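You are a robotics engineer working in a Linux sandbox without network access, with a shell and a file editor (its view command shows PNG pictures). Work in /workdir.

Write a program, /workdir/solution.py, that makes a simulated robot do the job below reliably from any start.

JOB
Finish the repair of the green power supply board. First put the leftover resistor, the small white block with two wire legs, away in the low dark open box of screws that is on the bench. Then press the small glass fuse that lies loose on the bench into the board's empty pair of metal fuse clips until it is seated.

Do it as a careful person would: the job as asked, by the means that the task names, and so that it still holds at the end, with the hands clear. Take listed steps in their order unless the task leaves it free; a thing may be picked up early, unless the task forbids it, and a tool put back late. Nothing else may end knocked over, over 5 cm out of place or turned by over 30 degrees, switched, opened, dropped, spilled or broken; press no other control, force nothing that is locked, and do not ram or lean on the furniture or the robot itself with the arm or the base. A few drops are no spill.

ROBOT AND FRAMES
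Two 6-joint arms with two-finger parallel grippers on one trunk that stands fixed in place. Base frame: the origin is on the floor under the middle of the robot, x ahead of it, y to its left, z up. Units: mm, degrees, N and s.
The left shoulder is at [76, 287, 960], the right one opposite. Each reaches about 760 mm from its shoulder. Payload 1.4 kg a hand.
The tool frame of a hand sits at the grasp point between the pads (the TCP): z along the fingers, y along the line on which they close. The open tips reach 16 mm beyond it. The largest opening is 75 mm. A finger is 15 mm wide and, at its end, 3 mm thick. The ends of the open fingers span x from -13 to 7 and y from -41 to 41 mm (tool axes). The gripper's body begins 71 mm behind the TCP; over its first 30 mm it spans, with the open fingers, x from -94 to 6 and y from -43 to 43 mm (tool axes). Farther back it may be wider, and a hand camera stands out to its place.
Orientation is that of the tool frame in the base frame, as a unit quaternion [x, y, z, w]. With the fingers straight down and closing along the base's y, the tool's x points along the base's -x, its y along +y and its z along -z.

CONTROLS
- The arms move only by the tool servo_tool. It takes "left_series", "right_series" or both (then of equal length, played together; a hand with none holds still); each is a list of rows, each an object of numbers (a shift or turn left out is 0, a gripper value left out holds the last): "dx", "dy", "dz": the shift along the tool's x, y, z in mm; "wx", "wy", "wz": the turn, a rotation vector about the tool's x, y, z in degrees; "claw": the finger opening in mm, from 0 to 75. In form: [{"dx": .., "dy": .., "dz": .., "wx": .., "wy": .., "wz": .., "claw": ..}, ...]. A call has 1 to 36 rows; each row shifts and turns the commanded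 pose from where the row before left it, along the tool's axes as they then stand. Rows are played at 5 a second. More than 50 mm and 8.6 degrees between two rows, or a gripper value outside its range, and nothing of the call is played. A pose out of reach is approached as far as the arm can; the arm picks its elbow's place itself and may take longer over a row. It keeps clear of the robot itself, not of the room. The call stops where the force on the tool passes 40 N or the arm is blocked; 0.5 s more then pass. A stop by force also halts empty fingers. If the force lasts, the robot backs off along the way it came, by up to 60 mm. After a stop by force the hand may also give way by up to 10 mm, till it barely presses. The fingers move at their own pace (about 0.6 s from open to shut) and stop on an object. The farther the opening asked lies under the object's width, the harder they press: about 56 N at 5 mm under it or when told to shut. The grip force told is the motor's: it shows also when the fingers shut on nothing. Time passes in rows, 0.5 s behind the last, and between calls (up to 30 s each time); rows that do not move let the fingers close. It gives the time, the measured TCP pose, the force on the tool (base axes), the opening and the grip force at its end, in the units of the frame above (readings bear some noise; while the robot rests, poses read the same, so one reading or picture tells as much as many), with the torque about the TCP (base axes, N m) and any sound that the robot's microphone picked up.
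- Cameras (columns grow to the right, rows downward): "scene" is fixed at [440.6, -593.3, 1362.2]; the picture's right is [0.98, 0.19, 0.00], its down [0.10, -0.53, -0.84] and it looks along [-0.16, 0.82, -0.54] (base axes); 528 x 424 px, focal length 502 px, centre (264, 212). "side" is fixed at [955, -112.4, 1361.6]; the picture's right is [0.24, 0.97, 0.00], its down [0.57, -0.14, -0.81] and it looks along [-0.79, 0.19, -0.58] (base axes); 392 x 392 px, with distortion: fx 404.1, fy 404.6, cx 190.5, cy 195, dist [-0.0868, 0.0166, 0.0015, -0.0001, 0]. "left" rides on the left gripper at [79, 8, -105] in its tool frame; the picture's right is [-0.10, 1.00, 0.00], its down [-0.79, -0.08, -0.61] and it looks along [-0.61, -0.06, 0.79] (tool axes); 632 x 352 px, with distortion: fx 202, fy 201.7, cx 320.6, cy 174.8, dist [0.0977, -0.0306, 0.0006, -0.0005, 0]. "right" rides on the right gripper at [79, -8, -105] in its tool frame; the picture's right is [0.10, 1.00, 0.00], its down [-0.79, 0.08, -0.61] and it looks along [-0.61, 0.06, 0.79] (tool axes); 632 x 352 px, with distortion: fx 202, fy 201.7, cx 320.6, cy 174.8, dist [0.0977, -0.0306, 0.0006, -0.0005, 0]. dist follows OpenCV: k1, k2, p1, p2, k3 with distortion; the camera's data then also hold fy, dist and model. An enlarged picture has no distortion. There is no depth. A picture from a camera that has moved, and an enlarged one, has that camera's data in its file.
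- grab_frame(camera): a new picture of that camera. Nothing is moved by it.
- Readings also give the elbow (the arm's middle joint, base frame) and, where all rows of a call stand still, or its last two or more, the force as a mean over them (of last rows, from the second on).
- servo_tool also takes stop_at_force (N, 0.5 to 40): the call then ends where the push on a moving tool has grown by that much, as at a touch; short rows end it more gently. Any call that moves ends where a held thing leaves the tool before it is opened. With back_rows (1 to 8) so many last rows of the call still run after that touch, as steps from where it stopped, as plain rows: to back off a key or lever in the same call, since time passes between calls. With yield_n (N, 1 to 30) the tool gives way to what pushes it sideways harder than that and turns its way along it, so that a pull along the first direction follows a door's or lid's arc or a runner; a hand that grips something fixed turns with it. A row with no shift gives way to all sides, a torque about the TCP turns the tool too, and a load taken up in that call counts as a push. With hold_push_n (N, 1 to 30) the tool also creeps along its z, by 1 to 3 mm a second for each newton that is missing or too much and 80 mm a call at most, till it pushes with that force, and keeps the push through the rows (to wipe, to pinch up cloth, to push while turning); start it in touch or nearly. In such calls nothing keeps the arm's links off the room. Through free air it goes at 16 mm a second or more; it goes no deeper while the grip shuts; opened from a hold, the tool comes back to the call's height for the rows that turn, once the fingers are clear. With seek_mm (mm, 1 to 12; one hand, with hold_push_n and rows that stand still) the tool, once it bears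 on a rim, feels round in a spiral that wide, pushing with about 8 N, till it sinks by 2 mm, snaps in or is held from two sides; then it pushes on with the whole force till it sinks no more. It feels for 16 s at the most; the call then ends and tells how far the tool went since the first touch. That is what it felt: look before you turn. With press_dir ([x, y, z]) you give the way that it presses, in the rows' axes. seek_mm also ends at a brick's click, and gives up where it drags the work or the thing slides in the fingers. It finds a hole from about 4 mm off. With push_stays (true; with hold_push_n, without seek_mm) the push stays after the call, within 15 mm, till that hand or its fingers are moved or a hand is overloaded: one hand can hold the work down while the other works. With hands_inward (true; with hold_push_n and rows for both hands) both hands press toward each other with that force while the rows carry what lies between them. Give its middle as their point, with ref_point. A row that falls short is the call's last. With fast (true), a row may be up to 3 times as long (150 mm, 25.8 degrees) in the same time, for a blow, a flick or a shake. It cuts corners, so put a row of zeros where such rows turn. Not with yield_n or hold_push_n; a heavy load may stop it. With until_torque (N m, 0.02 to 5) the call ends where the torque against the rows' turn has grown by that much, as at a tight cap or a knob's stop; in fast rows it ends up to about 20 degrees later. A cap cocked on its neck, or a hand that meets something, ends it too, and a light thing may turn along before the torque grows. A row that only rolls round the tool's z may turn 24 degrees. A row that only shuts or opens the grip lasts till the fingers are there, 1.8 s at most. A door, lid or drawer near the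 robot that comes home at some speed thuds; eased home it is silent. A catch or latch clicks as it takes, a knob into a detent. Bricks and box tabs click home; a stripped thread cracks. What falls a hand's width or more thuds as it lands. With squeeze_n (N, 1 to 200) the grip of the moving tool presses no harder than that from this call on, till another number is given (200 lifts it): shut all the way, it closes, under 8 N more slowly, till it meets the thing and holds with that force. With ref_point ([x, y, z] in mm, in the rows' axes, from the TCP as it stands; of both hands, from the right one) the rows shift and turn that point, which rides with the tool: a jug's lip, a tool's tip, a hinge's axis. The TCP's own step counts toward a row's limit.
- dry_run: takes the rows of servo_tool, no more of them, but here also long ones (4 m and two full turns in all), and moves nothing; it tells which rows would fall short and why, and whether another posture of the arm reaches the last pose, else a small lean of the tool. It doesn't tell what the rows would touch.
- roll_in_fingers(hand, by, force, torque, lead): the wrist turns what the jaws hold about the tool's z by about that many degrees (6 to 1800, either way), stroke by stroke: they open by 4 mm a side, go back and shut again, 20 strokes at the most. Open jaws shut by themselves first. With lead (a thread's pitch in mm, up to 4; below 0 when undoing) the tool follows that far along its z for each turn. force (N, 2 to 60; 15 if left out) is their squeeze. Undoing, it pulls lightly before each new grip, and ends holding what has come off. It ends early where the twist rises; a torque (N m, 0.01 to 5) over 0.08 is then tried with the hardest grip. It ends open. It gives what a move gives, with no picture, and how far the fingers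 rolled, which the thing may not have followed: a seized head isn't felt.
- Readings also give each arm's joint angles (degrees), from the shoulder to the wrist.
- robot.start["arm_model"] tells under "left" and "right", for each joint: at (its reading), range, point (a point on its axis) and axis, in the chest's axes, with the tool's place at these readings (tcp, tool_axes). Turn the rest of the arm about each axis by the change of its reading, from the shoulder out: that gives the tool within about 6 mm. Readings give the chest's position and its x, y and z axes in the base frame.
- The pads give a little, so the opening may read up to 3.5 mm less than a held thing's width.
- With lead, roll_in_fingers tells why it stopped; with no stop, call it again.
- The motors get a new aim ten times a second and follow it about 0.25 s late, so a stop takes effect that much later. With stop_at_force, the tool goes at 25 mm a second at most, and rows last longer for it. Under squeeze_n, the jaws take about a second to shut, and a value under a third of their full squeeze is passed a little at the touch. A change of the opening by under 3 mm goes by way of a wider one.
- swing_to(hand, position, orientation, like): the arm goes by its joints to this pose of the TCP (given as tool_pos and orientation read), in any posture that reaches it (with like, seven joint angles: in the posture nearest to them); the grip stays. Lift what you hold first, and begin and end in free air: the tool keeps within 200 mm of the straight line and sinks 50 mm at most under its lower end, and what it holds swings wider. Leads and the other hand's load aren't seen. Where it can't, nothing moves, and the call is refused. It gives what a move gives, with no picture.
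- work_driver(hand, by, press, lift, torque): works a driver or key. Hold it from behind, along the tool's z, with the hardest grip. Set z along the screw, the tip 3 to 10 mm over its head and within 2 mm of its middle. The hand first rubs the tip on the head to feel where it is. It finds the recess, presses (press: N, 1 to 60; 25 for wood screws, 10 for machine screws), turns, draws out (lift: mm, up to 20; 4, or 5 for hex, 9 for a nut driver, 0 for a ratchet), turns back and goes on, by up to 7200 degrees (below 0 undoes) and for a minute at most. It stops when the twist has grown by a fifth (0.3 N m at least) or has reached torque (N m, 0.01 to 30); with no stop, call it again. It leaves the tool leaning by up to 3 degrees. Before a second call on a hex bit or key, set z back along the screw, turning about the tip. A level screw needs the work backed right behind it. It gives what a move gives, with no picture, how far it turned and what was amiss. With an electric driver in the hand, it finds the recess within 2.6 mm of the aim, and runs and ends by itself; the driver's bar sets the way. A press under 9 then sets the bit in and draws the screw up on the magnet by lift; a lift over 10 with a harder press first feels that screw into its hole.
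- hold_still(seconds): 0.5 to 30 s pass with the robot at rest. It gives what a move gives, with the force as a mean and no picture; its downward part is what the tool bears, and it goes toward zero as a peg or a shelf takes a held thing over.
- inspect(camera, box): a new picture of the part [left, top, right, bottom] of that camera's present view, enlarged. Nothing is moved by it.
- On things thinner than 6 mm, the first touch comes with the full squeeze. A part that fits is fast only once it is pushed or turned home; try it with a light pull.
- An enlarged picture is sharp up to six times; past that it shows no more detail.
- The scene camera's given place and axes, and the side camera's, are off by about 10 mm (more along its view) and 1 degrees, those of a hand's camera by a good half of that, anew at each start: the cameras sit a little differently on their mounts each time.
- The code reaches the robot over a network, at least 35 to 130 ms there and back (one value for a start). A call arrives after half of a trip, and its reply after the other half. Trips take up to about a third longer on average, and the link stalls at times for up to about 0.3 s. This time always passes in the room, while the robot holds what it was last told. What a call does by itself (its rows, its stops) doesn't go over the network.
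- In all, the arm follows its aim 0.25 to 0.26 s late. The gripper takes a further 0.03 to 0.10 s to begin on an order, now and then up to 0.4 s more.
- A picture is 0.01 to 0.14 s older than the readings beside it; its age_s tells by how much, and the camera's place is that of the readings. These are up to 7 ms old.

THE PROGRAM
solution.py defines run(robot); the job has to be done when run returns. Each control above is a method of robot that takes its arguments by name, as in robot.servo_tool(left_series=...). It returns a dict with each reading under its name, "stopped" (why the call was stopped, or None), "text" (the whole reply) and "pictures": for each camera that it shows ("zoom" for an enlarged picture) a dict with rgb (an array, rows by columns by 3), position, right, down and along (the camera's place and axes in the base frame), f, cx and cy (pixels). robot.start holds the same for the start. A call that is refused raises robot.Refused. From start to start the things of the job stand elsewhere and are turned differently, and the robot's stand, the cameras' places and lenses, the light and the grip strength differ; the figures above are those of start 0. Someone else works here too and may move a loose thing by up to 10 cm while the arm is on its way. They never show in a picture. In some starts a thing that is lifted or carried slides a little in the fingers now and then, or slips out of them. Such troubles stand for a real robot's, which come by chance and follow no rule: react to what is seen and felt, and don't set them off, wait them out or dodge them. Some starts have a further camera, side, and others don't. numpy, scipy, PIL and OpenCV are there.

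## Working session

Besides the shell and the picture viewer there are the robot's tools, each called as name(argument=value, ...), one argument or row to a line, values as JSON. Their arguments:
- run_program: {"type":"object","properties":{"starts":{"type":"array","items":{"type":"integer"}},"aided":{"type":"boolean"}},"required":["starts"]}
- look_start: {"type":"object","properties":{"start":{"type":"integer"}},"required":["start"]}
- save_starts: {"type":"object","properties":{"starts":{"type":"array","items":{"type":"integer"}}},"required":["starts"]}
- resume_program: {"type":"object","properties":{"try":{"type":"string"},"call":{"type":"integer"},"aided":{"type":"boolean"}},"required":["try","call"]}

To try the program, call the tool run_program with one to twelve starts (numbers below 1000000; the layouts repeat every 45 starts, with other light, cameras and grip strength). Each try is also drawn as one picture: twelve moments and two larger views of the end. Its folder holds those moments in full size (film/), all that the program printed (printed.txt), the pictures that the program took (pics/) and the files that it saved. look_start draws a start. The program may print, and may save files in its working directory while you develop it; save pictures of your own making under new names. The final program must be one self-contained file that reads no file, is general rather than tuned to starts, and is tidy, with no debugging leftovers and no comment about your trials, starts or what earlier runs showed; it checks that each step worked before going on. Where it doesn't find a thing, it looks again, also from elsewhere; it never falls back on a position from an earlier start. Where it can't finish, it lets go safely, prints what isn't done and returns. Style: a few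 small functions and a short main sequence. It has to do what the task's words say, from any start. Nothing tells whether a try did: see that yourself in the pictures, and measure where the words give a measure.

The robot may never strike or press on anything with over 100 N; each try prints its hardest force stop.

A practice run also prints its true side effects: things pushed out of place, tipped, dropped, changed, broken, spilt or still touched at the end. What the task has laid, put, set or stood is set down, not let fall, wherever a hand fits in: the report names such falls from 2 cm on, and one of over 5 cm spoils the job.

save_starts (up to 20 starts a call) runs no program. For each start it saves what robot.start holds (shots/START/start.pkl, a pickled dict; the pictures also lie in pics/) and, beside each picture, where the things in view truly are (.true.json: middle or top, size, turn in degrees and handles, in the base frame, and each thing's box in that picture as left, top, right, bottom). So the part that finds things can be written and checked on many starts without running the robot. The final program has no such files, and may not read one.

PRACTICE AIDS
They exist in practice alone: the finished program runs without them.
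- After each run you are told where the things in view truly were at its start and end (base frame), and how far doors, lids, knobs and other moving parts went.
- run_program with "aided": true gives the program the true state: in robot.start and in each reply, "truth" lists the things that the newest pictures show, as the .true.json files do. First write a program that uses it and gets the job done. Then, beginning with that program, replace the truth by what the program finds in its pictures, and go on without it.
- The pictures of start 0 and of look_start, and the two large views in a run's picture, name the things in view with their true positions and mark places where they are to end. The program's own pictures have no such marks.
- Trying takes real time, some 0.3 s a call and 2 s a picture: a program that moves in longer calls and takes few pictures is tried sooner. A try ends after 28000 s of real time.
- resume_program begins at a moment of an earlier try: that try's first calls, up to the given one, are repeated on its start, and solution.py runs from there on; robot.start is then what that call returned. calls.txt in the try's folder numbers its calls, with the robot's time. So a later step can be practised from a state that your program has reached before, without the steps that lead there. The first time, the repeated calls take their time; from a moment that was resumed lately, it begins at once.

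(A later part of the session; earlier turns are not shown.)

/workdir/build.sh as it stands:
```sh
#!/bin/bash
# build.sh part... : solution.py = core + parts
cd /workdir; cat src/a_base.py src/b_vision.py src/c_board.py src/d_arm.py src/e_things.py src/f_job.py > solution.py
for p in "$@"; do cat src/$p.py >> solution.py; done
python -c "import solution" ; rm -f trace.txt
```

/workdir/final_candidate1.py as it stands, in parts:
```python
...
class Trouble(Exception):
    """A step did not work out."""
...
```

View /workdir/v/a.png

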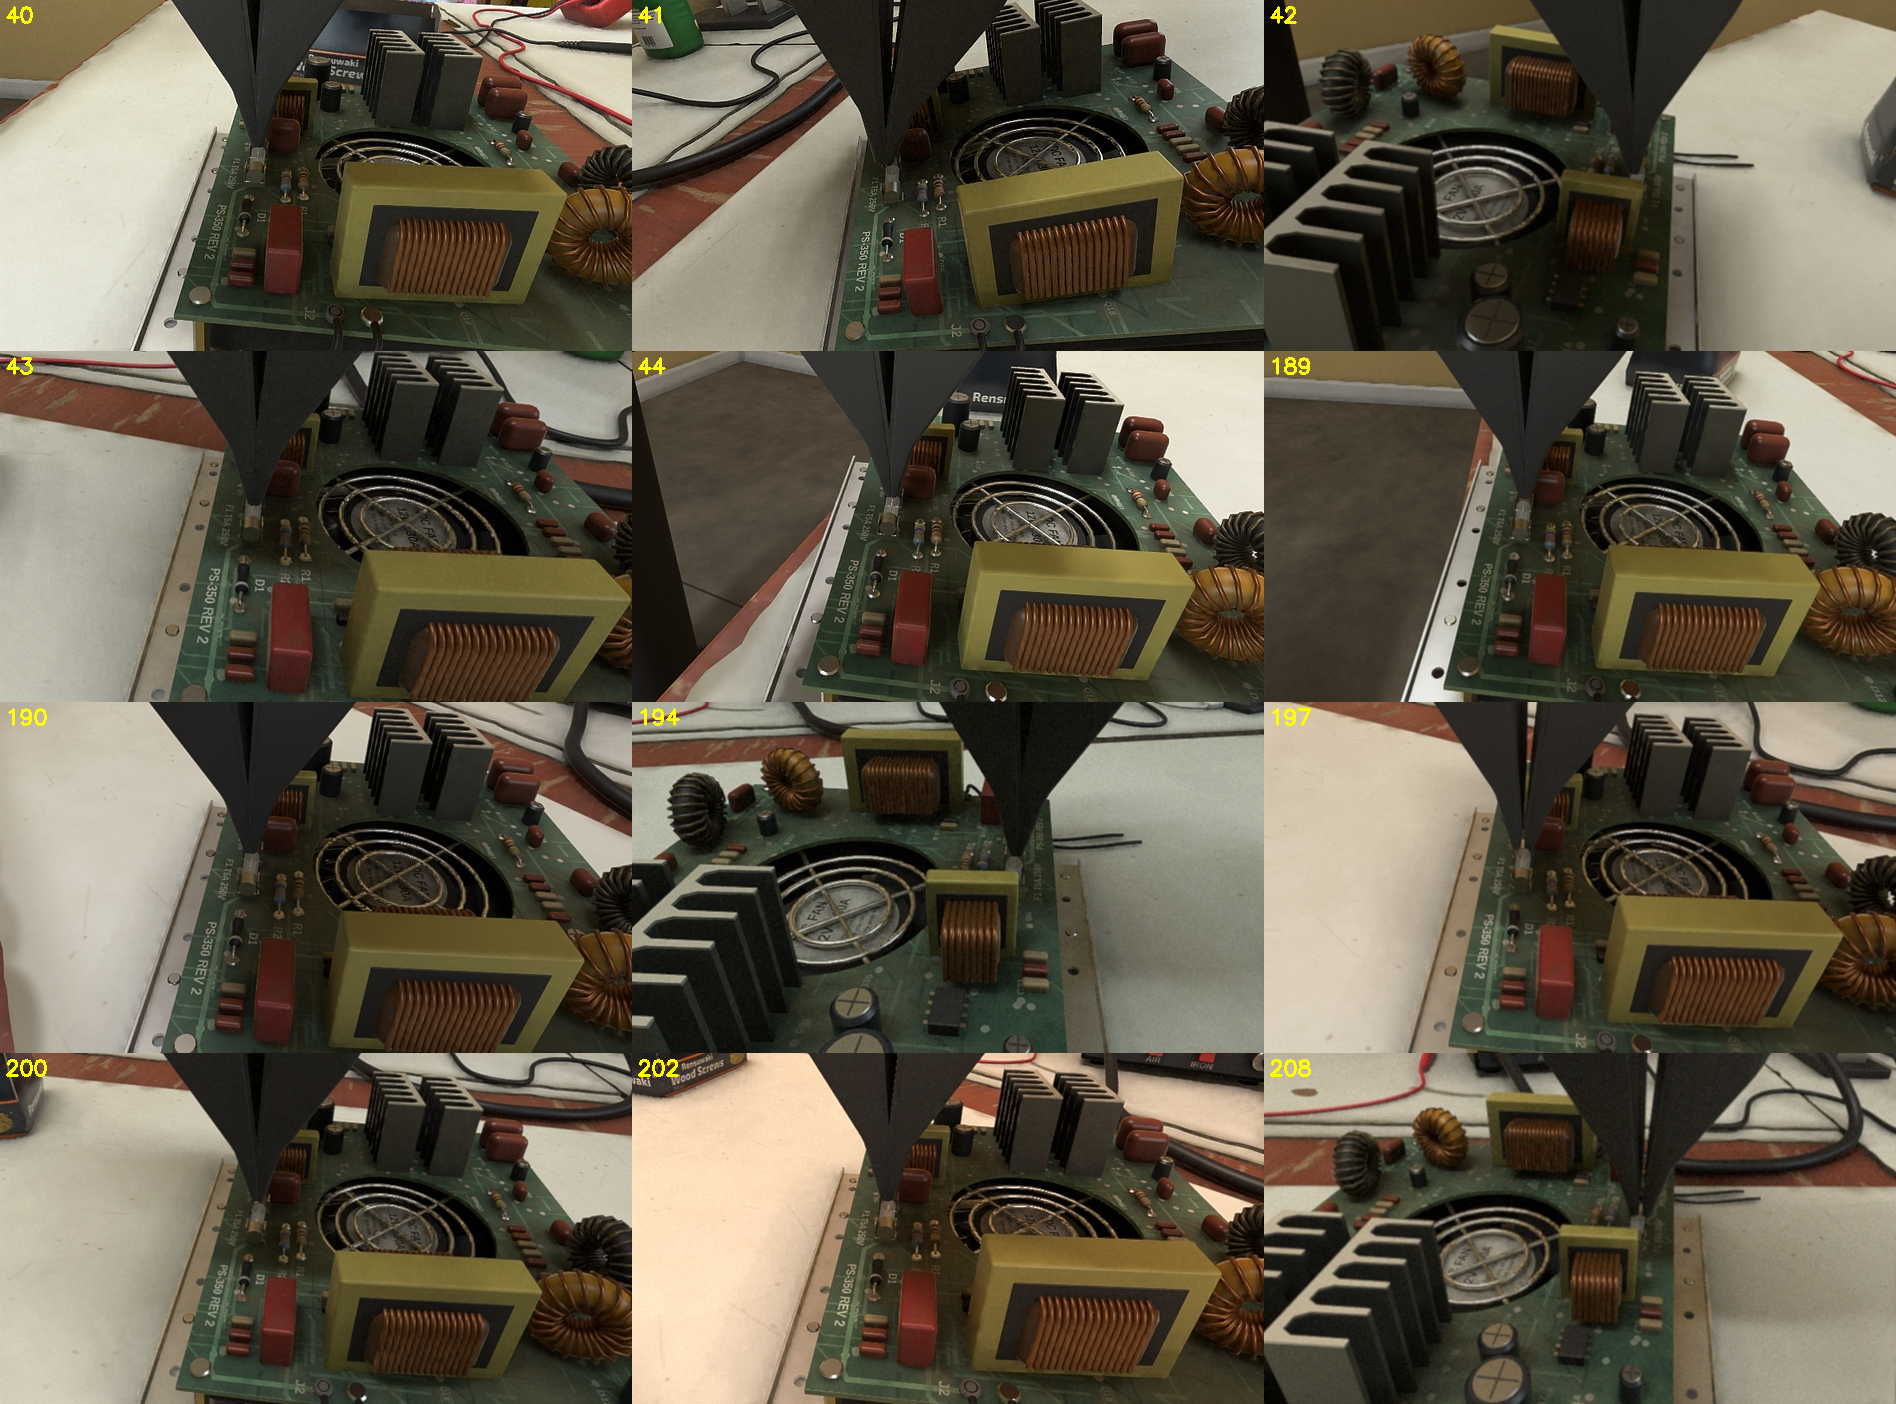

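```bash
cd /workdir; cat > src/x11.py <<'E'

def seat_fuse(*a): raise Trouble('dev: resistor only')
def persist(step, arm, *things, _p=persist):
    if arm.side=='right' and step is calibrate: raise Trouble('dev: resistor only')
    return _p(step,arm,*things)
E
./build.sh hooks x11
```

```text
(no output)
```

run_program(
  starts=[41,86,87],
  aided=true,
)

```text
start 41: the program ran to its end; ended at 146 s after 184 calls; force stops 0; side effects: none; picture: runs/060_start41/film.png
truly, at the start (base frame, mm): power resistor middle [455.0, 107.0, 784.0], turned 72.0 degrees; box of wood screws middle [605.0, 192.0, 806.0], turned -159.0 degrees; power supply board middle [536.0, -91.0, 813.0], turned 118.0 degrees; fan rotor middle [531.0, -94.0, 797.0], turned to -0.0 degrees (shut 0.0, open 360.0); board wire middle [536.0, 15.0, 792.0]; board wire middle [545.0, 15.0, 792.0]
truly, at the end (base frame, mm): power resistor middle [453.0, 428.0, 784.0], turned -155.0 degrees; box of wood screws middle [605.0, 192.0, 806.0], turned -159.0 degrees; power supply board middle [536.0, -91.0, 813.0], turned 118.0 degrees
truly, parts that move: fan rotor turns from 0 (shut) to 360 (open) degrees: -0 at the start, -0 to -0 on the way, -0 at the end; left bench drawer slides from 0 (shut) to 300 (open) mm: 0 at the start, 0 to 0 on the way, 0 at the end; air heat knob turns from 0 (shut) to 270 (open) degrees: 0 at the start, 0 to 0 on the way, 0 at the end; air switch turns from -12 (shut) to 12 (open) degrees: -12 at the start, -12 to -12 on the way, -12 at the end; air flow knob turns from 0 (shut) to 270 (open) degrees: 135 at the start, 135 to 135 on the way, 135 at the end; iron switch turns from -12 (shut) to 12 (open) degrees: -12 at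 the start, -12 to -12 on the way, -12 at the end; iron heat knob turns from 0 (shut) to 270 (open) degrees: 0 at the start, 0 to 0 on the way, 0 at the end
Trying again, as the box is not where it was.
Trying again, as the box is not to be seen.
Trying again, as the box is not where it was.
Trying again, as the box is not to be seen.
Giving up, as the box is not to be seen.
Not done: put the resistor in the box, seat the fuse

start 86: the program ran to its end; ended at 113 s after 140 calls; force stops 0; side effects: none; picture: runs/060_start86/film.png
truly, at the start (base frame, mm): power resistor middle [455.0, 107.0, 784.0], turned 72.0 degrees; box of wood screws middle [605.0, 192.0, 806.0], turned -159.0 degrees; power supply board middle [536.0, -91.0, 813.0], turned 118.0 degrees; glass fuse middle [490.0, -230.0, 783.0], turned -90.0 degrees; fan rotor middle [531.0, -94.0, 797.0], turned to -0.0 degrees (shut 0.0, open 360.0); board wire middle [536.0, 15.0, 792.0]; board wire middle [545.0, 15.0, 792.0]
truly, at the end (base frame, mm): power resistor middle [619.0, 194.0, 787.0], turned -159.0 degrees; box of wood screws middle [605.0, 192.0, 806.0], turned -159.0 degrees; power supply board middle [536.0, -91.0, 813.0], turned 118.0 degrees; glass fuse middle [490.0, -230.0, 783.0], turned -90.0 degrees
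truly, parts that move: fan rotor turns from 0 (shut) to 360 (open) degrees: -0 at the start, -0 to -0 on the way, -0 at the end; left bench drawer slides from 0 (shut) to 300 (open) mm: 0 at the start, 0 to 0 on the way, 0 at the end; air heat knob turns from 0 (shut) to 270 (open) degrees: 0 at the start, 0 to 0 on the way, 0 at the end; air flow knob turns from 0 (shut) to 270 (open) degrees: 135 at the start, 135 to 135 on the way, 135 at the end; air switch turns from -12 (shut) to 12 (open) degrees: -12 at the start, -12 to -12 on the way, -12 at the end
Trying again, as the box is not where it was.
Giving up, as dev: resistor only.
Not done: seat the fuse

start 87: the program ran to its end; ended at 78 s after 100 calls; force stops 0; side effects: none; picture: runs/060_start87/film.png
truly, at the start (base frame, mm): power resistor middle [421.0, 242.0, 784.0], turned -88.0 degrees; box of wood screws middle [604.0, 207.0, 806.0], turned 18.0 degrees; power supply board middle [469.0, -16.0, 813.0], turned 121.0 degrees; board wire middle [462.0, 91.0, 792.0]; board wire middle [471.0, 91.0, 792.0]; fan rotor middle [464.0, -19.0, 797.0], turned to -0.0 degrees (shut 0.0, open 360.0); glass fuse middle [490.0, -180.0, 783.0], turned -90.0 degrees
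truly, at the end (base frame, mm): power resistor middle [611.0, 208.0, 787.0], turned 18.0 degrees; box of wood screws middle [604.0, 207.0, 806.0], turned 18.0 degrees; power supply board middle [469.0, -16.0, 813.0], turned 121.0 degrees; glass fuse middle [490.0, -180.0, 783.0], turned -90.0 degrees; board wire middle [462.0, 91.0, 792.0]; board wire middle [471.0, 91.0, 792.0]
truly, parts that move: fan rotor turns from 0 (shut) to 360 (open) degrees: -0 at the start, -0 to -0 on the way, -0 at the end; left bench drawer slides from 0 (shut) to 300 (open) mm: 0 at the start, 0 to 0 on the way, 0 at the end; air heat knob turns from 0 (shut) to 270 (open) degrees: 0 at the start, 0 to 0 on the way, 0 at the end; air flow knob turns from 0 (shut) to 270 (open) degrees: 135 at the start, 135 to 135 on the way, 135 at the end; air switch turns from -12 (shut) to 12 (open) degrees: -12 at the start, -12 to -12 on the way, -12 at the end; iron switch turns from -12 (shut) to 12 (open) degrees: -12 at the start, -12 to -12 on the way, -12 at the end
Giving up, as dev: resistor only.
Not done: seat the fuse
```

```bash
cd /workdir; ls; cat build.sh; wc -l src/*; cat runs/060_start41/printed.txt | head -100
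```

```text
ab.py
an8.py
apz.py
ba.pkl
ba.py
ba2.py
build.sh
cal.py
canon.pkl
canon.py
cf.py
clr.py
clr2.py
cmp.py
comp.py
crop.py
dots.npy
dyn.py
dyn2.py
dyn3.py
ed.py
ff.sh
fh.py
final_candidate1.py
fv.py
fx.py
fz.py
inhand.py
kin.py
land.py
land2.py
lastpic.py
lib0.py
logs.py
mont.py
moved.py
off.py
old1
old2
old3
old4
ortho.py
pics
pk.py
pk2.py
pk3.py
poly.py
reach.py
reach2.py
rel.py
rel2.py
rel3.py
rel4.py
rel5.py
runs
sh.py
shots
show.py
show2.py
solution.py
src
st.py
st2.py
start0
still.py
stk.py
t2.py
t3.py
t4.py
t5.py
t6.py
t7.py
t8.py
t9.py
table.py
tb.py
tb2.py
tb3.py
tb4.py
tdots.py
tdots2.py
tg.py
tg2.py
tg3.py
tg4.py
tg5.py
tgreen.py
tr.sh
trf.py
tv.py
tv2.py
tv3.py
tv4.py
v
vdots.py
vis0.py
wire.py
#!/bin/bash
# build.sh part... : solution.py = core + parts
cd /workdir; cat src/a_base.py src/b_vision.py src/c_board.py src/d_arm.py src/e_things.py src/f_job.py > solution.py
for p in "$@"; do cat src/$p.py >> solution.py; done
python -c "import solution" ; rm -f trace.txt
   58 src/a_base.py
  175 src/b_vision.py
   80 src/c_board.py
  193 src/d_arm.py
  128 src/e_things.py
  215 src/f_job.py
   12 src/find_old.py
   66 src/hooks.py
   13 src/resume.py
   16 src/x1.py
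   28 src/x10.py
    5 src/x11.py
  103 src/x2.py
   25 src/x3.py
  121 src/x4.py
   12 src/x5.py
   17 src/x6.py
   21 src/x7.py
   29 src/x8.py
   13 src/x9.py
 1330 total
Trying again, as the box is not where it was.
Trying again, as the box is not to be seen.
Trying again, as the box is not where it was.
Trying again, as the box is not to be seen.
Giving up, as the box is not to be seen.
Not done: put the resistor in the box, seat the fuse
```

```bash
cd /workdir; cat final_candidate1.py | sed -n 1,520p
```

```text
"""Put the leftover resistor into the box of screws, then seat the fuse in the board's clips.

Lengths are in mm, angles in degrees, poses are 4 x 4 matrices in the base frame. The arms'
readings are only roughly true, so each target is measured again from the hand that works on it.
"""
import re
from contextlib import suppress

import cv2
import numpy as np
from numpy.linalg import inv, norm
from scipy.optimize import least_squares
from scipy.spatial import cKDTree
from scipy.spatial.transform import Rotation

BENCH = 780.0                       # height of the bench top
UP = np.array([0.0, 0.0, 1.0])
DOWN = np.diag([-1.0, 1.0, -1.0])   # fingers straight down, camera toward the robot
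TIP = np.array([7.0, 0.0, 16.0])    # between the pads' corners next to the camera (tool axes)
LEAN = 23.0                         # the fingers lean so that only these corners go down between the clips
RANDOM = np.random.default_rng(0)


class Trouble(Exception):
    """A step did not work out."""


def turn(x=0.0, y=0.0, z=0.0):
    return Rotation.from_rotvec([x, y, z], degrees=True).as_matrix()


def angles(rotation):
    return Rotation.from_matrix(rotation).as_rotvec(degrees=True)


def frame(rotation=np.eye(3), place=(0, 0, 0)):
    pose = np.eye(4)
    pose[:3, :3], pose[:3, 3] = rotation, place
    return pose


def at(pose, points=(0, 0, 0)):
    return np.asarray(points, float) @ pose[:3, :3].T + pose[:3, 3]


def heading(pose):
    return np.degrees(np.arctan2(pose[1, 0], pose[0, 0]))


def nearest(yaw, to):
    """Of the two headings along an axis, the one nearer to another."""
    return to + (yaw - to + 90) % 180 - 90


def unit(vectors):
    return vectors / norm(vectors, axis=-1, keepdims=True)


# ---------------------------------------------------------------- seeing

class Shape:
    """Point pairs on a thing: (a, b, weight for "a is brighter than b", weight for "a differs from b").

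    A shape is placed where one shade of the picture agrees with it best. A cylinder shows its +z side from all round.
    """

    def __init__(self, pairs, shade='red', cylinder=False):
        a, b, brighter, differs = (np.array(column, np.float32) for column in zip(*pairs))
        total = np.abs(brighter).sum() + differs.clip(0).sum()
        self.points, self.brighter, self.differs = np.r_[a, b], brighter / total, differs / total
        self.shade, self.cylinder = shade, cylinder


def calm_ring(length, width, height):
    ring = [(length * np.cos(a), width * np.sin(a), height) for a in np.radians(range(0, 360, 10))]
    return [(a, b, 0, -1.5) for a, b in zip(ring, ring[1:] + ring[:1])]


def fuse_shape():
    pairs = []
    for d in (.35, .7):
        pairs += [((x * end, (2.6 + d) * side, 0), (x * end, (2.6 - d) * side, 0), .7, .2)
                  for x in (5.6, 6.9, 8.1, 9.4) for end in (-1, 1) for side in (-1, 1)]
        for a in np.radians([-58, -42, -20, 20, 42, 58]):
            y, z = 2.6 * np.sin(a), 2.6 * np.cos(a)
            pairs += [((x + e, y, z), (x - e, y, z), .7, .3) for x, e in ((5, -d), (-5, d), (-10, -d))]
            pairs += [((10 + d, y, -z), (10 - d, y, -z), .7, .2), ((10 + d, y, z), (10 - d, y, z), 0, .4)]
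    return pairs + calm_ring(15, 7.5, 0)


def glass_shape():
    """The fuse over any ground: milky glass between two yellow caps."""
    pairs = []
    for end in (-1, 1):
        for a in np.radians([-45, -28, -12, 12, 28, 45]):
            y, z = 2.6 * np.sin(a), 2.6 * np.cos(a)
            pairs += [((end * (5 - d), y, z), (end * (5 + e), y, z), 1, 0) for d, e in ((.3, .3), (.9, .9), (3, 3.5))]
        pairs += [((x, end * 2, 0), (x, end * 3.3, 0), 1, 0) for x in range(-4, 5, 2)]
    return pairs


def resistor_shape():
    pairs = []
    for side in (-1, 1):
        for x in np.linspace(-9, 9, 10):
            pairs += [((x, 3.6 * side, 4.5), (x, 1.0 * side, 4.5), 1, 0),
                      ((x, 3.9 * side, 4.5), (x, 5.6 * side, 4.5), .3, .5)]
        pairs += [((10.2 * side, y, 4.5), (11.8 * side, y, 4.5), .3, .5) for y in (-3.8, -2.6, 2.6, 3.8)]
        pairs += [((x * side, 0, 0), (x * side, y, 0), 0, .7) for x in range(16, 27, 2) for y in (-1.5, 1.5)]
    pairs += [((x, 3.8, 4.5), (x, -3.8, 4.5), 0, -2) for x in range(-9, 10, 2)]
    pairs += [((x * end, 2.5, 0), (x * end, -2.5, 0), 0, -2) for x in range(18, 31, 3) for end in (-1, 1)]
    return pairs + calm_ring(33, 16, -4.5)


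def box_shape():
    """The thin pale rim round the dark opening, and the dark walls on the bench."""
    rim = [(x, 28 * side, 0, side) for x in np.linspace(-42, 42, 9) for side in (-1, 1)]
    rim += [(51.5 * side, y, side, 0) for y in np.linspace(-22, 22, 13) for side in (-1, 1)]
    steps = (0, 0, -4, 0, 1), (0, 0, 0, -6, 1), (6, -52, -2, -50, .6), (30, -52, -8, 0, .3)
    return [((x + a * u, y + a * v, za), (x + b * u, y + b * v, zb), weight, 0)
            for x, y, u, v in rim for a, za, b, zb, weight in steps]


def finger_shape(opening):
    """The outline of both dark fingertips against the bench, about TIP."""
    outline = [((0, y, z), UP) for y, z in ((.3, -.85), (.7, -.8), (1.9, 0), (2.3, 0))]
    outline += [((x, 0, -.9), (0, -1, 0)) for x in (-.5, -2, -4, -6, -8, -10)]
    outline += [((0, 2.9 - .172 * z, z), (0, 1, 0)) for z in (-2, -4, -7, -10, -13, -17)]
    return [((point + np.multiply(out, gap) + (0, opening / 2, 0)) * (1, side, 1),
             (point - np.multiply(out, min(gap, 1)) + (0, opening / 2, 0)) * (1, side, 1), 1, 0)
            for point, out in outline for side in (-1, 1) for gap in (.25, 2.5)]


FUSE, GLASS = Shape(fuse_shape(), 'blue', True), Shape(glass_shape(), 'cool', True)
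RESISTOR, BOX = Shape(resistor_shape()), Shape(box_shape(), 'thick')


class View:
    """An enlarged picture from a hand camera."""

    def __init__(self, picture, camera):
        self.rgb = picture['rgb'].astype(np.float32)
        red, green, blue = (np.log(blur(channel, .8) + 8) for channel in cv2.split(self.rgb))
        black = green < cv2.morphologyEx(green, cv2.MORPH_CLOSE, np.ones((31, 31))) - .85
        thick = np.log(blur(cv2.dilate(self.rgb[..., 0], np.ones((5, 5))), .8) + 8)
        self.shades = dict(red=red, thick=thick, cool=2 * blue - 1.5 * red,
                           blue=np.where(cv2.dilate(np.uint8(black), np.ones((7, 7))), np.nan, blue))
        self.lens = np.array([[picture['f'], 0, picture['cx'] - .5], [0, picture['f'], picture['cy'] - .5], [0, 0, 1]])
        self.camera, self.eye = camera, at(camera)
        self.matrix = self.lens @ inv(camera)[:3]

    def flat(self, plane, size, scale):
        """The picture laid onto a plane around its origin, and the map from its pixels to ours."""
        grid = [[1 / scale, 0, -size[0] / 2], [0, 1 / scale, -size[1] / 2], [0, 0, 1]]
        warp = (self.matrix @ plane)[:, [0, 1, 3]] @ grid
        return cv2.warpPerspective(self.rgb, warp, (int(size[0] * scale), int(size[1] * scale)),
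                                   flags=cv2.INTER_LINEAR | cv2.WARP_INVERSE_MAP), warp

    def onto(self, plane, pose):
        """A seen pose, moved along its line of sight onto a known plane and laid flat; in the plane's axes."""
        eye, seen = at(inv(plane), self.eye), inv(plane) @ pose
        return frame(turn(z=heading(seen)), eye + (at(seen) - eye) * eye[2] / (eye[2] - seen[2, 3]))

    def at_height(self, height, pose):
        level = frame(place=height * UP)
        return level @ self.onto(level, pose)

    def agreement(self, model, rotations, places):
        if model.cylinder:
            axis, toward = rotations[..., 0], self.eye - places
            axis = axis * np.sign((axis * toward).sum(1, keepdims=True))
            across = unit(np.cross(toward, axis))
            rotations = np.stack([axis, across, np.cross(axis, across)], -1)
        seen = (self.matrix[:, :3] @ rotations).astype(np.float32) @ model.points.T
        seen += ((places - self.eye) @ self.matrix[:, :3].T)[..., None]
        shade = cv2.remap(self.shades[model.shade], seen[:, 0] / seen[:, 2], seen[:, 1] / seen[:, 2],
                          cv2.INTER_LINEAR, borderValue=np.nan)
        step = np.nan_to_num(np.subtract(*np.hsplit(shade, 2)))
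        step /= np.abs(step) + .12
        return step @ model.brighter + step ** 2 @ model.differs

    def fit(self, model, guess, across, depth, turns):
        """The best pose of a shape within these spreads about a guess, and how well it agrees."""
        ray = unit(at(guess) - self.eye)
        side = unit(np.cross(ray, self.camera[:3, 1]))
        spread = np.r_[across, across, depth, turns]

        def poses(samples):
            turned = Rotation.from_euler('xyz', samples[:, 3:] * spread[3:], degrees=True).as_matrix()
            return guess[:3, :3] @ turned, at(guess) + samples[:, :3] * spread[:3] @ [side, np.cross(ray, side), ray]

        samples = RANDOM.uniform(-1, 1, (6000, 6))
        for shrink in np.geomspace(.3, .01, 12):
            marks = self.agreement(model, *poses(samples)) - .01 * (samples[:, 2:5] ** 2).sum(1)
            best = samples[np.argsort(-marks)[:25]]
            first, second, third = best[RANDOM.integers(25, size=(3, 500))]
            samples = np.r_[best, first + .5 * (second - third) + RANDOM.normal(0, shrink, (500, 6))].clip(-1.2, 1.2)
        rotations, places = poses(best[:1])
        return frame(rotations[0], places[0]), marks.max()


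def spots(view, height, measure, count):
    """The places at this height over the work area where a measure of the picture peaks."""
    plane, size = frame(place=(450, 0, height)), (400, 1000)
    image, _ = view.flat(plane, size, 1)
    inside = cv2.erode(np.uint8(image.sum(2) > 0), np.ones((5, 5)))
    white = np.percentile(image[inside > 0], 90, axis=0)
    marks = measure(*(image / white).transpose(2, 0, 1), inside) * inside
    y, x = np.nonzero((marks == cv2.dilate(marks, np.ones((21, 21)))) & (marks > 0))
    return [at(plane, (x[i] - size[0] / 2, y[i] - size[1] / 2, 0)) for i in np.argsort(-marks[y, x])[:count]]


def blur(image, sigma):
    return cv2.GaussianBlur(np.float32(image), (0, 0), sigma)


def lone_speck(red, green, blue, inside):
    """Fine detail on the pale bench, away from anything big that is dark or coloured."""
    dark = green < np.maximum(.38, .55 * cv2.morphologyEx(green, cv2.MORPH_CLOSE, np.ones((9, 9))))
    _, labels, sizes, _ = cv2.connectedComponentsWithStats(np.uint8(dark | (red > 1.3 * green) | (green > 1.15 * red)))
    clutter = np.uint8((sizes[:, 2:4].max(1) > 36)[labels] & (labels > 0))
    free = 1 - cv2.dilate(cv2.morphologyEx(clutter, cv2.MORPH_CLOSE, np.ones((11, 11))), np.ones((5, 5)))
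    shade = np.log(blue + .04)
    busy = np.abs(blur(shade, .7) - blur(shade, 2)) * free
    return free * (blur(busy, 5) - 1.5 * blur(busy, 14)) * blur(free, 20) ** 4


def dark_patch(red, green, blue, inside):
    """A grey-black area about as big as the box, with no green near it."""
    dark = (green < .55) & (red < 1.25 * green) & (green < 1.12 * red) & (inside > 0)
    return blur(dark, 22) - .7 * blur(dark, 60) - 3 * blur(green > 1.2 * red + .01, 30) - .1


# The pale solder dots of the circuit board. Origin: between the clips on the board's face; x along the fuse.
DOTS = np.array([
    (-69.01, 37.78), (-67.37, 8.94), (-65.59, 41.50), (-64.01, 7.64), (-61.47, 6.22), (-58.21, 41.44),
    (-53.56, 41.05), (-51.36, 3.81), (-45.99, 34.40), (-45.70, 32.06), (-44.92, -5.70), (-44.60, 67.30),
    (-43.28, 99.27), (-42.27, 81.76), (-38.54, 18.47), (-38.24, 99.28), (-37.96, 83.41), (-37.93, 30.43),
    (-24.98, 103.16), (-23.62, 107.62), (-18.95, -5.12), (-18.50, 18.49), (-11.18, 88.06), (-8.39, 13.06),
    (-4.01, 98.60), (-3.14, -3.57), (6.34, 19.24), (13.49, 85.17), (14.38, 79.29), (23.40, 28.85),
    (25.37, 42.99), (25.84, 6.38), (27.44, 11.98), (27.89, 37.60), (28.56, 92.16), (28.74, 68.09),
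    (29.80, 107.14), (30.49, -2.76), (31.22, 97.99), (32.56, 65.22), (33.10, 72.69), (33.37, 14.04),
    (40.08, 23.12)])
BOARD_MIDDLE = frame(place=(-14, 52, 0))
BOARD_HEIGHT = BENCH + 35


def mapped(warp, points):
    return cv2.perspectiveTransform(np.array(points, float).reshape(1, -1, 2), warp)[0]


def round_dots(view, plane, size):
    """The pixels of small pale discs on a plane."""
    image, warp = view.flat(plane, size, 5)
    shade = blur(np.log(image[..., 0] + 8), .8)
    disc = np.float32(5.25 - np.hypot(*np.mgrid[-8:9, -8:9])).clip(0, 1)
    like = np.pad(cv2.matchTemplate(shade, disc, cv2.TM_CCOEFF_NORMED), 8)
    y, x = np.nonzero((like == cv2.dilate(like, np.ones((7, 7)))) & (like > .62) & (blur(shade, 2) - blur(shade, 6) > .06))
    peaks = [p + (before - after) / (2 * (before + after) - 4 * like[y, x] - 1e-9) for p, before, after in (
        (x, like[y, x - 1], like[y, x + 1]), (y, like[y - 1, x], like[y + 1, x]))]
    return mapped(warp, np.transpose(peaks)[np.argsort(-like[y, x])[:90]]) if len(x) else np.zeros((0, 2))


def on_board(view, board, pixels):
    return mapped(inv((view.matrix @ board)[:, [0, 1, 3]]), pixels)


def match_dots(seen, most_turn, most_shift):
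    """Guesses which of DOTS are which of the seen points, from the similarities that explain most of them."""
    known, found = DOTS @ [1, 1j], seen @ [1, 1j]
    i, j = np.nonzero(np.triu(abs(abs(known[:, None] - known) - 27) < 17))
    k, m = np.nonzero(abs(abs(found[:, None] - found) - 29) < 20)
    factors = (found[m] - found[k]) / (known[j] - known[i])[:, None]
    u, v = np.nonzero((abs(abs(factors) - 1) < .12) & (abs(np.angle(factors, deg=True)) <= most_turn))
    shifts = found[k[v]] - factors[u, v] * known[i[u]]
    placed = (factors[u, v, None] * known + shifts[:, None])[abs(shifts) < most_shift]
    gaps, partners = cKDTree(seen).query(np.dstack([placed.real, placed.imag]), distance_upper_bound=1.5)
    order = np.argsort(-(1 - (gaps / 1.5) ** 2).clip(0).sum(1))
    return [(np.nonzero(gaps[n] < 1.5)[0], partners[n][gaps[n] < 1.5]) for n in order[:30]]


def settle_match(view, pixels, i, j):
    for gate in (1.5, 1.5, 1, .6, .35):
        if len(set(i)) < 5:
            return None, 0
        pairs = np.c_[DOTS[i], np.zeros(len(i))], pixels[j], view.lens, None
        _, spin, shift = cv2.solvePnP(*pairs, flags=cv2.SOLVEPNP_SQPNP)
        spin, shift = cv2.solvePnPRefineLM(*pairs, spin, shift)
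        board = view.camera @ frame(cv2.Rodrigues(spin)[0], shift.ravel())
        i, j = np.nonzero(norm(DOTS[:, None] - on_board(view, board, pixels), axis=2) < gate)
    return board, len(i) if board[2, 2] > .97 else 0


def fit_board(view, board, most_turn=10, most_shift=25):
    """The pose of the clips from the board's dots, and how many dots agree with it."""
    for limits in ((most_turn, most_shift), (10, 25)):
        pixels = round_dots(view, board @ BOARD_MIDDLE, (175, 155) if limits[0] < 90 else (240, 240))
        matches = match_dots(on_board(view, board, pixels), *limits) if len(pixels) > 5 else []
        pose, count = max((settle_match(view, pixels, *match) for match in matches),
                          key=lambda found: found[1], default=(None, 0))
        if not count:
            break
        board = pose
    return board, count


def greenish(red, green):
    return green > 1.07 * red + .005


def green_patch(red, green, blue, inside):
    return blur(greenish(red, green), 30) - .03

# ---------------------------------------------------------------- moving

def told_camera(picture):
    axes = Rotation.from_matrix(np.transpose([picture[key] for key in ('right', 'down', 'along')]))
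    return frame(axes.as_matrix(), picture['position'])


def tilts(pose, yaw):
    """Roll, pitch and twist of a hand against one that points straight down at this heading."""
    return Rotation.from_matrix(turn(z=-yaw) @ pose[:3, :3] @ DOWN).as_euler('XYZ', degrees=True)


class Arm:
    """One arm with its camera. It moves by its readings (told) and sees by those less their known tilt (pose)."""
    JOINTS = [0, 1, 3, 4, 5, 6]
    LEAST_ELBOW = 33    # a straighter arm cannot be steered

    def __init__(self, robot, side):
        self.robot, self.side, self.out = robot, side, 1 if side == 'left' else -1
        self.held, self.bare_spot, self.snapped, self.tilt = None, None, False, np.zeros(3)
        self.model = {key: np.array(value, float) for key, value in robot.start['arm_model'][side].items()}
        self.chest = np.array(robot.start['chest position'])
        self.picture = robot.start['pictures'][side]
        self.read(robot.start)
        self.told_mount = self.mount = inv(self.told) @ told_camera(self.picture)

    def read(self, reply):
        self.told = frame(Rotation.from_quat(reply[self.side + '_orientation']).as_matrix(),
                          reply[self.side + '_tool_pos'])
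        self.joints = np.array(reply[self.side + '_joint angles'])[self.JOINTS]
        self.opening = reply[self.side + '_opening']
        for sound in re.findall(r'\b(snap|pop)\b', reply['text']):
            self.snapped = sound == 'snap'
        return reply

    def swivel(self, place):
        return np.degrees(np.arctan2(*(place - self.model['point'][0])[1::-1]))

    def true(self, told):
        return frame(turn(*turn(z=self.swivel(at(told))) @ self.tilt) @ told[:3, :3], at(told))

    @property
    def pose(self):
        return self.true(self.told)

    @property
    def tip(self):
        return at(self.pose, TIP)

    @property
    def yaw(self):
        return heading(self.pose @ frame(DOWN))

    @property
    def outward(self):
        return turn(z=self.swivel(self.tip))[:, 0]

    def level_by(self, seen):
        """Learn the tilt of the readings from the seen pose of something level; gives that pose anew."""
        in_hand = inv(self.pose) @ seen
        self.tilt += np.degrees(np.cross(seen[:3, 2], UP)) @ turn(z=self.swivel(at(self.told)))
        return self.pose @ in_hand

    def look(self, point, zoom):
        """An enlarged picture about a point."""
        picture = self.picture
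        lens = np.array([[picture['f'], 0, picture['cx']], [0, picture['f'], picture['cy']], [0, 0, 1]])
        ray = at(inv(self.pose @ self.mount), point)
        ray[2] = max(ray[2], .6 * norm(ray[:2]))
        middle = cv2.projectPoints(ray[None], np.zeros(3), np.zeros(3), lens, np.array(picture['dist']))[0].ravel()
        size = np.array(picture['rgb'].shape[1::-1])
        half = size / zoom / 2
        middle = middle.clip(half, size - half)
        reply = self.robot.inspect(camera=self.side, box=np.r_[middle - half, middle + half].tolist())
        self.told = told_camera(reply['pictures']['zoom']) @ inv(self.told_mount)
        return View(reply['pictures']['zoom'], self.pose @ self.mount)

    def forward(self, joints):
        """What the tool's pose reads at these joint angles."""
        model = self.model
        rotation, place = model['tool_axes'].T, model['tcp']
        for i, angle in reversed(list(zip(self.JOINTS, joints))):
            swing = cv2.Rodrigues(unit(model['axis'][i]) * np.radians(angle - model['at'][i]))[0]
            rotation, place = swing @ rotation, swing @ (place - model['point'][i]) + model['point'][i]
        return frame(rotation, place + self.chest)

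    def solve(self, place, yaw, lean, point=TIP):
        """Joints that put a point of the hand at a place, as near as they can to a heading and lean."""
        def misfit(joints):
            pose = self.true(self.forward(joints))
            return np.r_[at(pose, point) - place, (tilts(pose, yaw) + (0, lean, 0)) * (.3, .2, 1)]

        low, high = (self.model['range'][self.JOINTS] + (5, -5)).T
        low[2], swivel = self.LEAST_ELBOW, self.swivel(place)
        wrist = np.clip((swivel - yaw + 180) % 360 - 180, -100, 100)
        result = least_squares(misfit, [-self.out * swivel, 50, 60, 55, 90, -self.out * wrist], bounds=(low, high), max_nfev=60)
        return result.x, norm(result.fun)

    def easiest(self, place, yaw, lean):
        """The heading along an axis that the arm can best take there, and the lean that it then has."""
        postures = [(*self.solve(place, either, lean), either) for either in (yaw, yaw + 180)]
        joints, _, yaw = min(postures, key=lambda posture: posture[1] + abs(posture[0][5]) / 30)
        return yaw, -tilts(self.true(self.forward(joints)), yaw)[1]

    def play(self, poses, claw=None, **options):
        rows = []
        for before, after in zip([self.told] + poses, poses):
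            step = inv(before) @ after
            rows.append(dict(zip(('dx', 'dy', 'dz', 'wx', 'wy', 'wz'), np.r_[at(step), angles(step[:3, :3])].tolist())))
            if claw is not None:
                rows[-1]['claw'] = float(claw)
        for first in range(0, len(rows), 36):
            try:
                reply = self.read(self.robot.servo_tool(**{self.side + '_series': rows[first:first + 36]}, **options))
            except self.robot.Refused as refusal:
                raise Trouble(refusal)
            if self.held is not None and (self.opening < 2.5 or 'left the tool' in reply['text']):
                self.held = None
                raise Trouble('the part slipped out of the fingers')
            if reply['stopped']:
                raise Trouble(reply['stopped'])

    def shift(self, offset):
        parts = np.linspace(0, 1, int(norm(offset) / 25) + 2)[1:]
        self.play([frame(place=np.multiply(offset, part)) @ self.told for part in parts])

    def go(self, place, yaw, lean, point=TIP, claw=None):
        """Go to a posture joint by joint, never lower than its lower end."""
        joints, _ = self.solve(np.array(place, float), yaw, lean, point)
        lowest = min(self.forward(joints)[2, 3], self.told[2, 3])
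        for count in range(1, 80):
            poses = [self.forward(step) for step in np.linspace(self.joints, joints, count + 1)[1:]]
            for pose in poses:
                pose[2, 3] = max(pose[2, 3], lowest)
            steps = [inv(before) @ after for before, after in zip([self.told] + poses, poses)]
            if all(norm(at(step)) < 35 and norm(angles(step[:3, :3])) < 8 for step in steps):
                break
        self.play(poses, claw)

    def stroke(self, way, depth):
        """One quick move to a touch, a push beyond it and back; slanted inward, as the soft joints give way outward."""
        touch, push = frame(place=way) @ self.told, -depth * (UP + .55 * self.outward)
        self.play([frame(place=part * push) @ touch for part in (0, 1, 1, 1, .65, .3)])

    def grip(self, claw, **options):
        self.play([self.told] * 4, claw, **options)

    def close_on(self):
        for squeeze in (4, 20):
            self.grip(0, squeeze_n=squeeze)

    def in_hand(self, place):
        """The pose in the hand of something that lies level at this place, once it is between the shut fingers."""
        pitch = tilts(self.pose, self.yaw)[1]
        return frame(turn(y=-pitch) @ DOWN, at(inv(self.pose), place) * (1, 0, 1))

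    def let_go(self, claw, rise):
        self.held = None
        self.grip(claw)
        self.lift(self.tip[2] + rise)

    def touch_down(self, seconds):
        """Creep down to a touch, then unload the soft joints, so that the fingers can move without dragging."""
        self.play([self.told] * int(5 * seconds), hold_push_n=3, press_dir=(-self.told[2, :3]).tolist())
        self.shift(7.5 * UP)

    def lift(self, height):
        """With a bent elbow, friction draws the hand inward as it starts upward, so it is sent outward first."""
        if self.tip[2] < height - 4:
            self.shift(14 * UP + np.clip((self.joints[2] - 38) / 4, 0, 4.5) * self.outward)
        for _ in range(8):
            if self.tip[2] < height - 4:
                self.shift(UP * max(height - self.tip[2], 8))

    def rise(self):
        """Straight up out of whatever is round the fingers, then over everything, leaning if need be."""
        self.lift(BENCH + 75)
        if self.tip[2] < BENCH + 105:
            self.go(np.r_[self.tip[:2], BENCH + 120], self.yaw, -tilts(self.pose, self.yaw)[1])

    def lower(self, error, gap, until=lambda: False):
        """Step down to a gap over a target, or onto what is in the way, steering by error(); gives what is left of it.

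        The joints' play allows no step back up."""
        heights = []
        while True:
            miss = error()
            heights.append(self.tip[2])
            if -miss[2] < gap or until() or len(heights) > 6 and heights[-6] - heights[-1] < 3:
                return miss
            self.shift(np.r_[.6 * miss[:2], -np.clip((-miss[2] - gap) / 4, 3, 12)])


# ---------------------------------------------------------------- the things

class Thing:
    """Something on the bench, with the pose at which the hand's camera saw it last (None once it is lost)."""
    VIEWPOINTS = [(0, 0), (70, 70), (70, -70), (0, 140), (0, -140), (-70, 0)]
    GRIP_TURN = 0

    def __init__(self, arm):
        self.arm, self.pose = arm, None
        self.viewpoints = list(np.add(self.AREA, self.VIEWPOINTS))

    def search(self):
        """Look from one place after another; the next search begins at the next one."""
        for _ in self.viewpoints:
```

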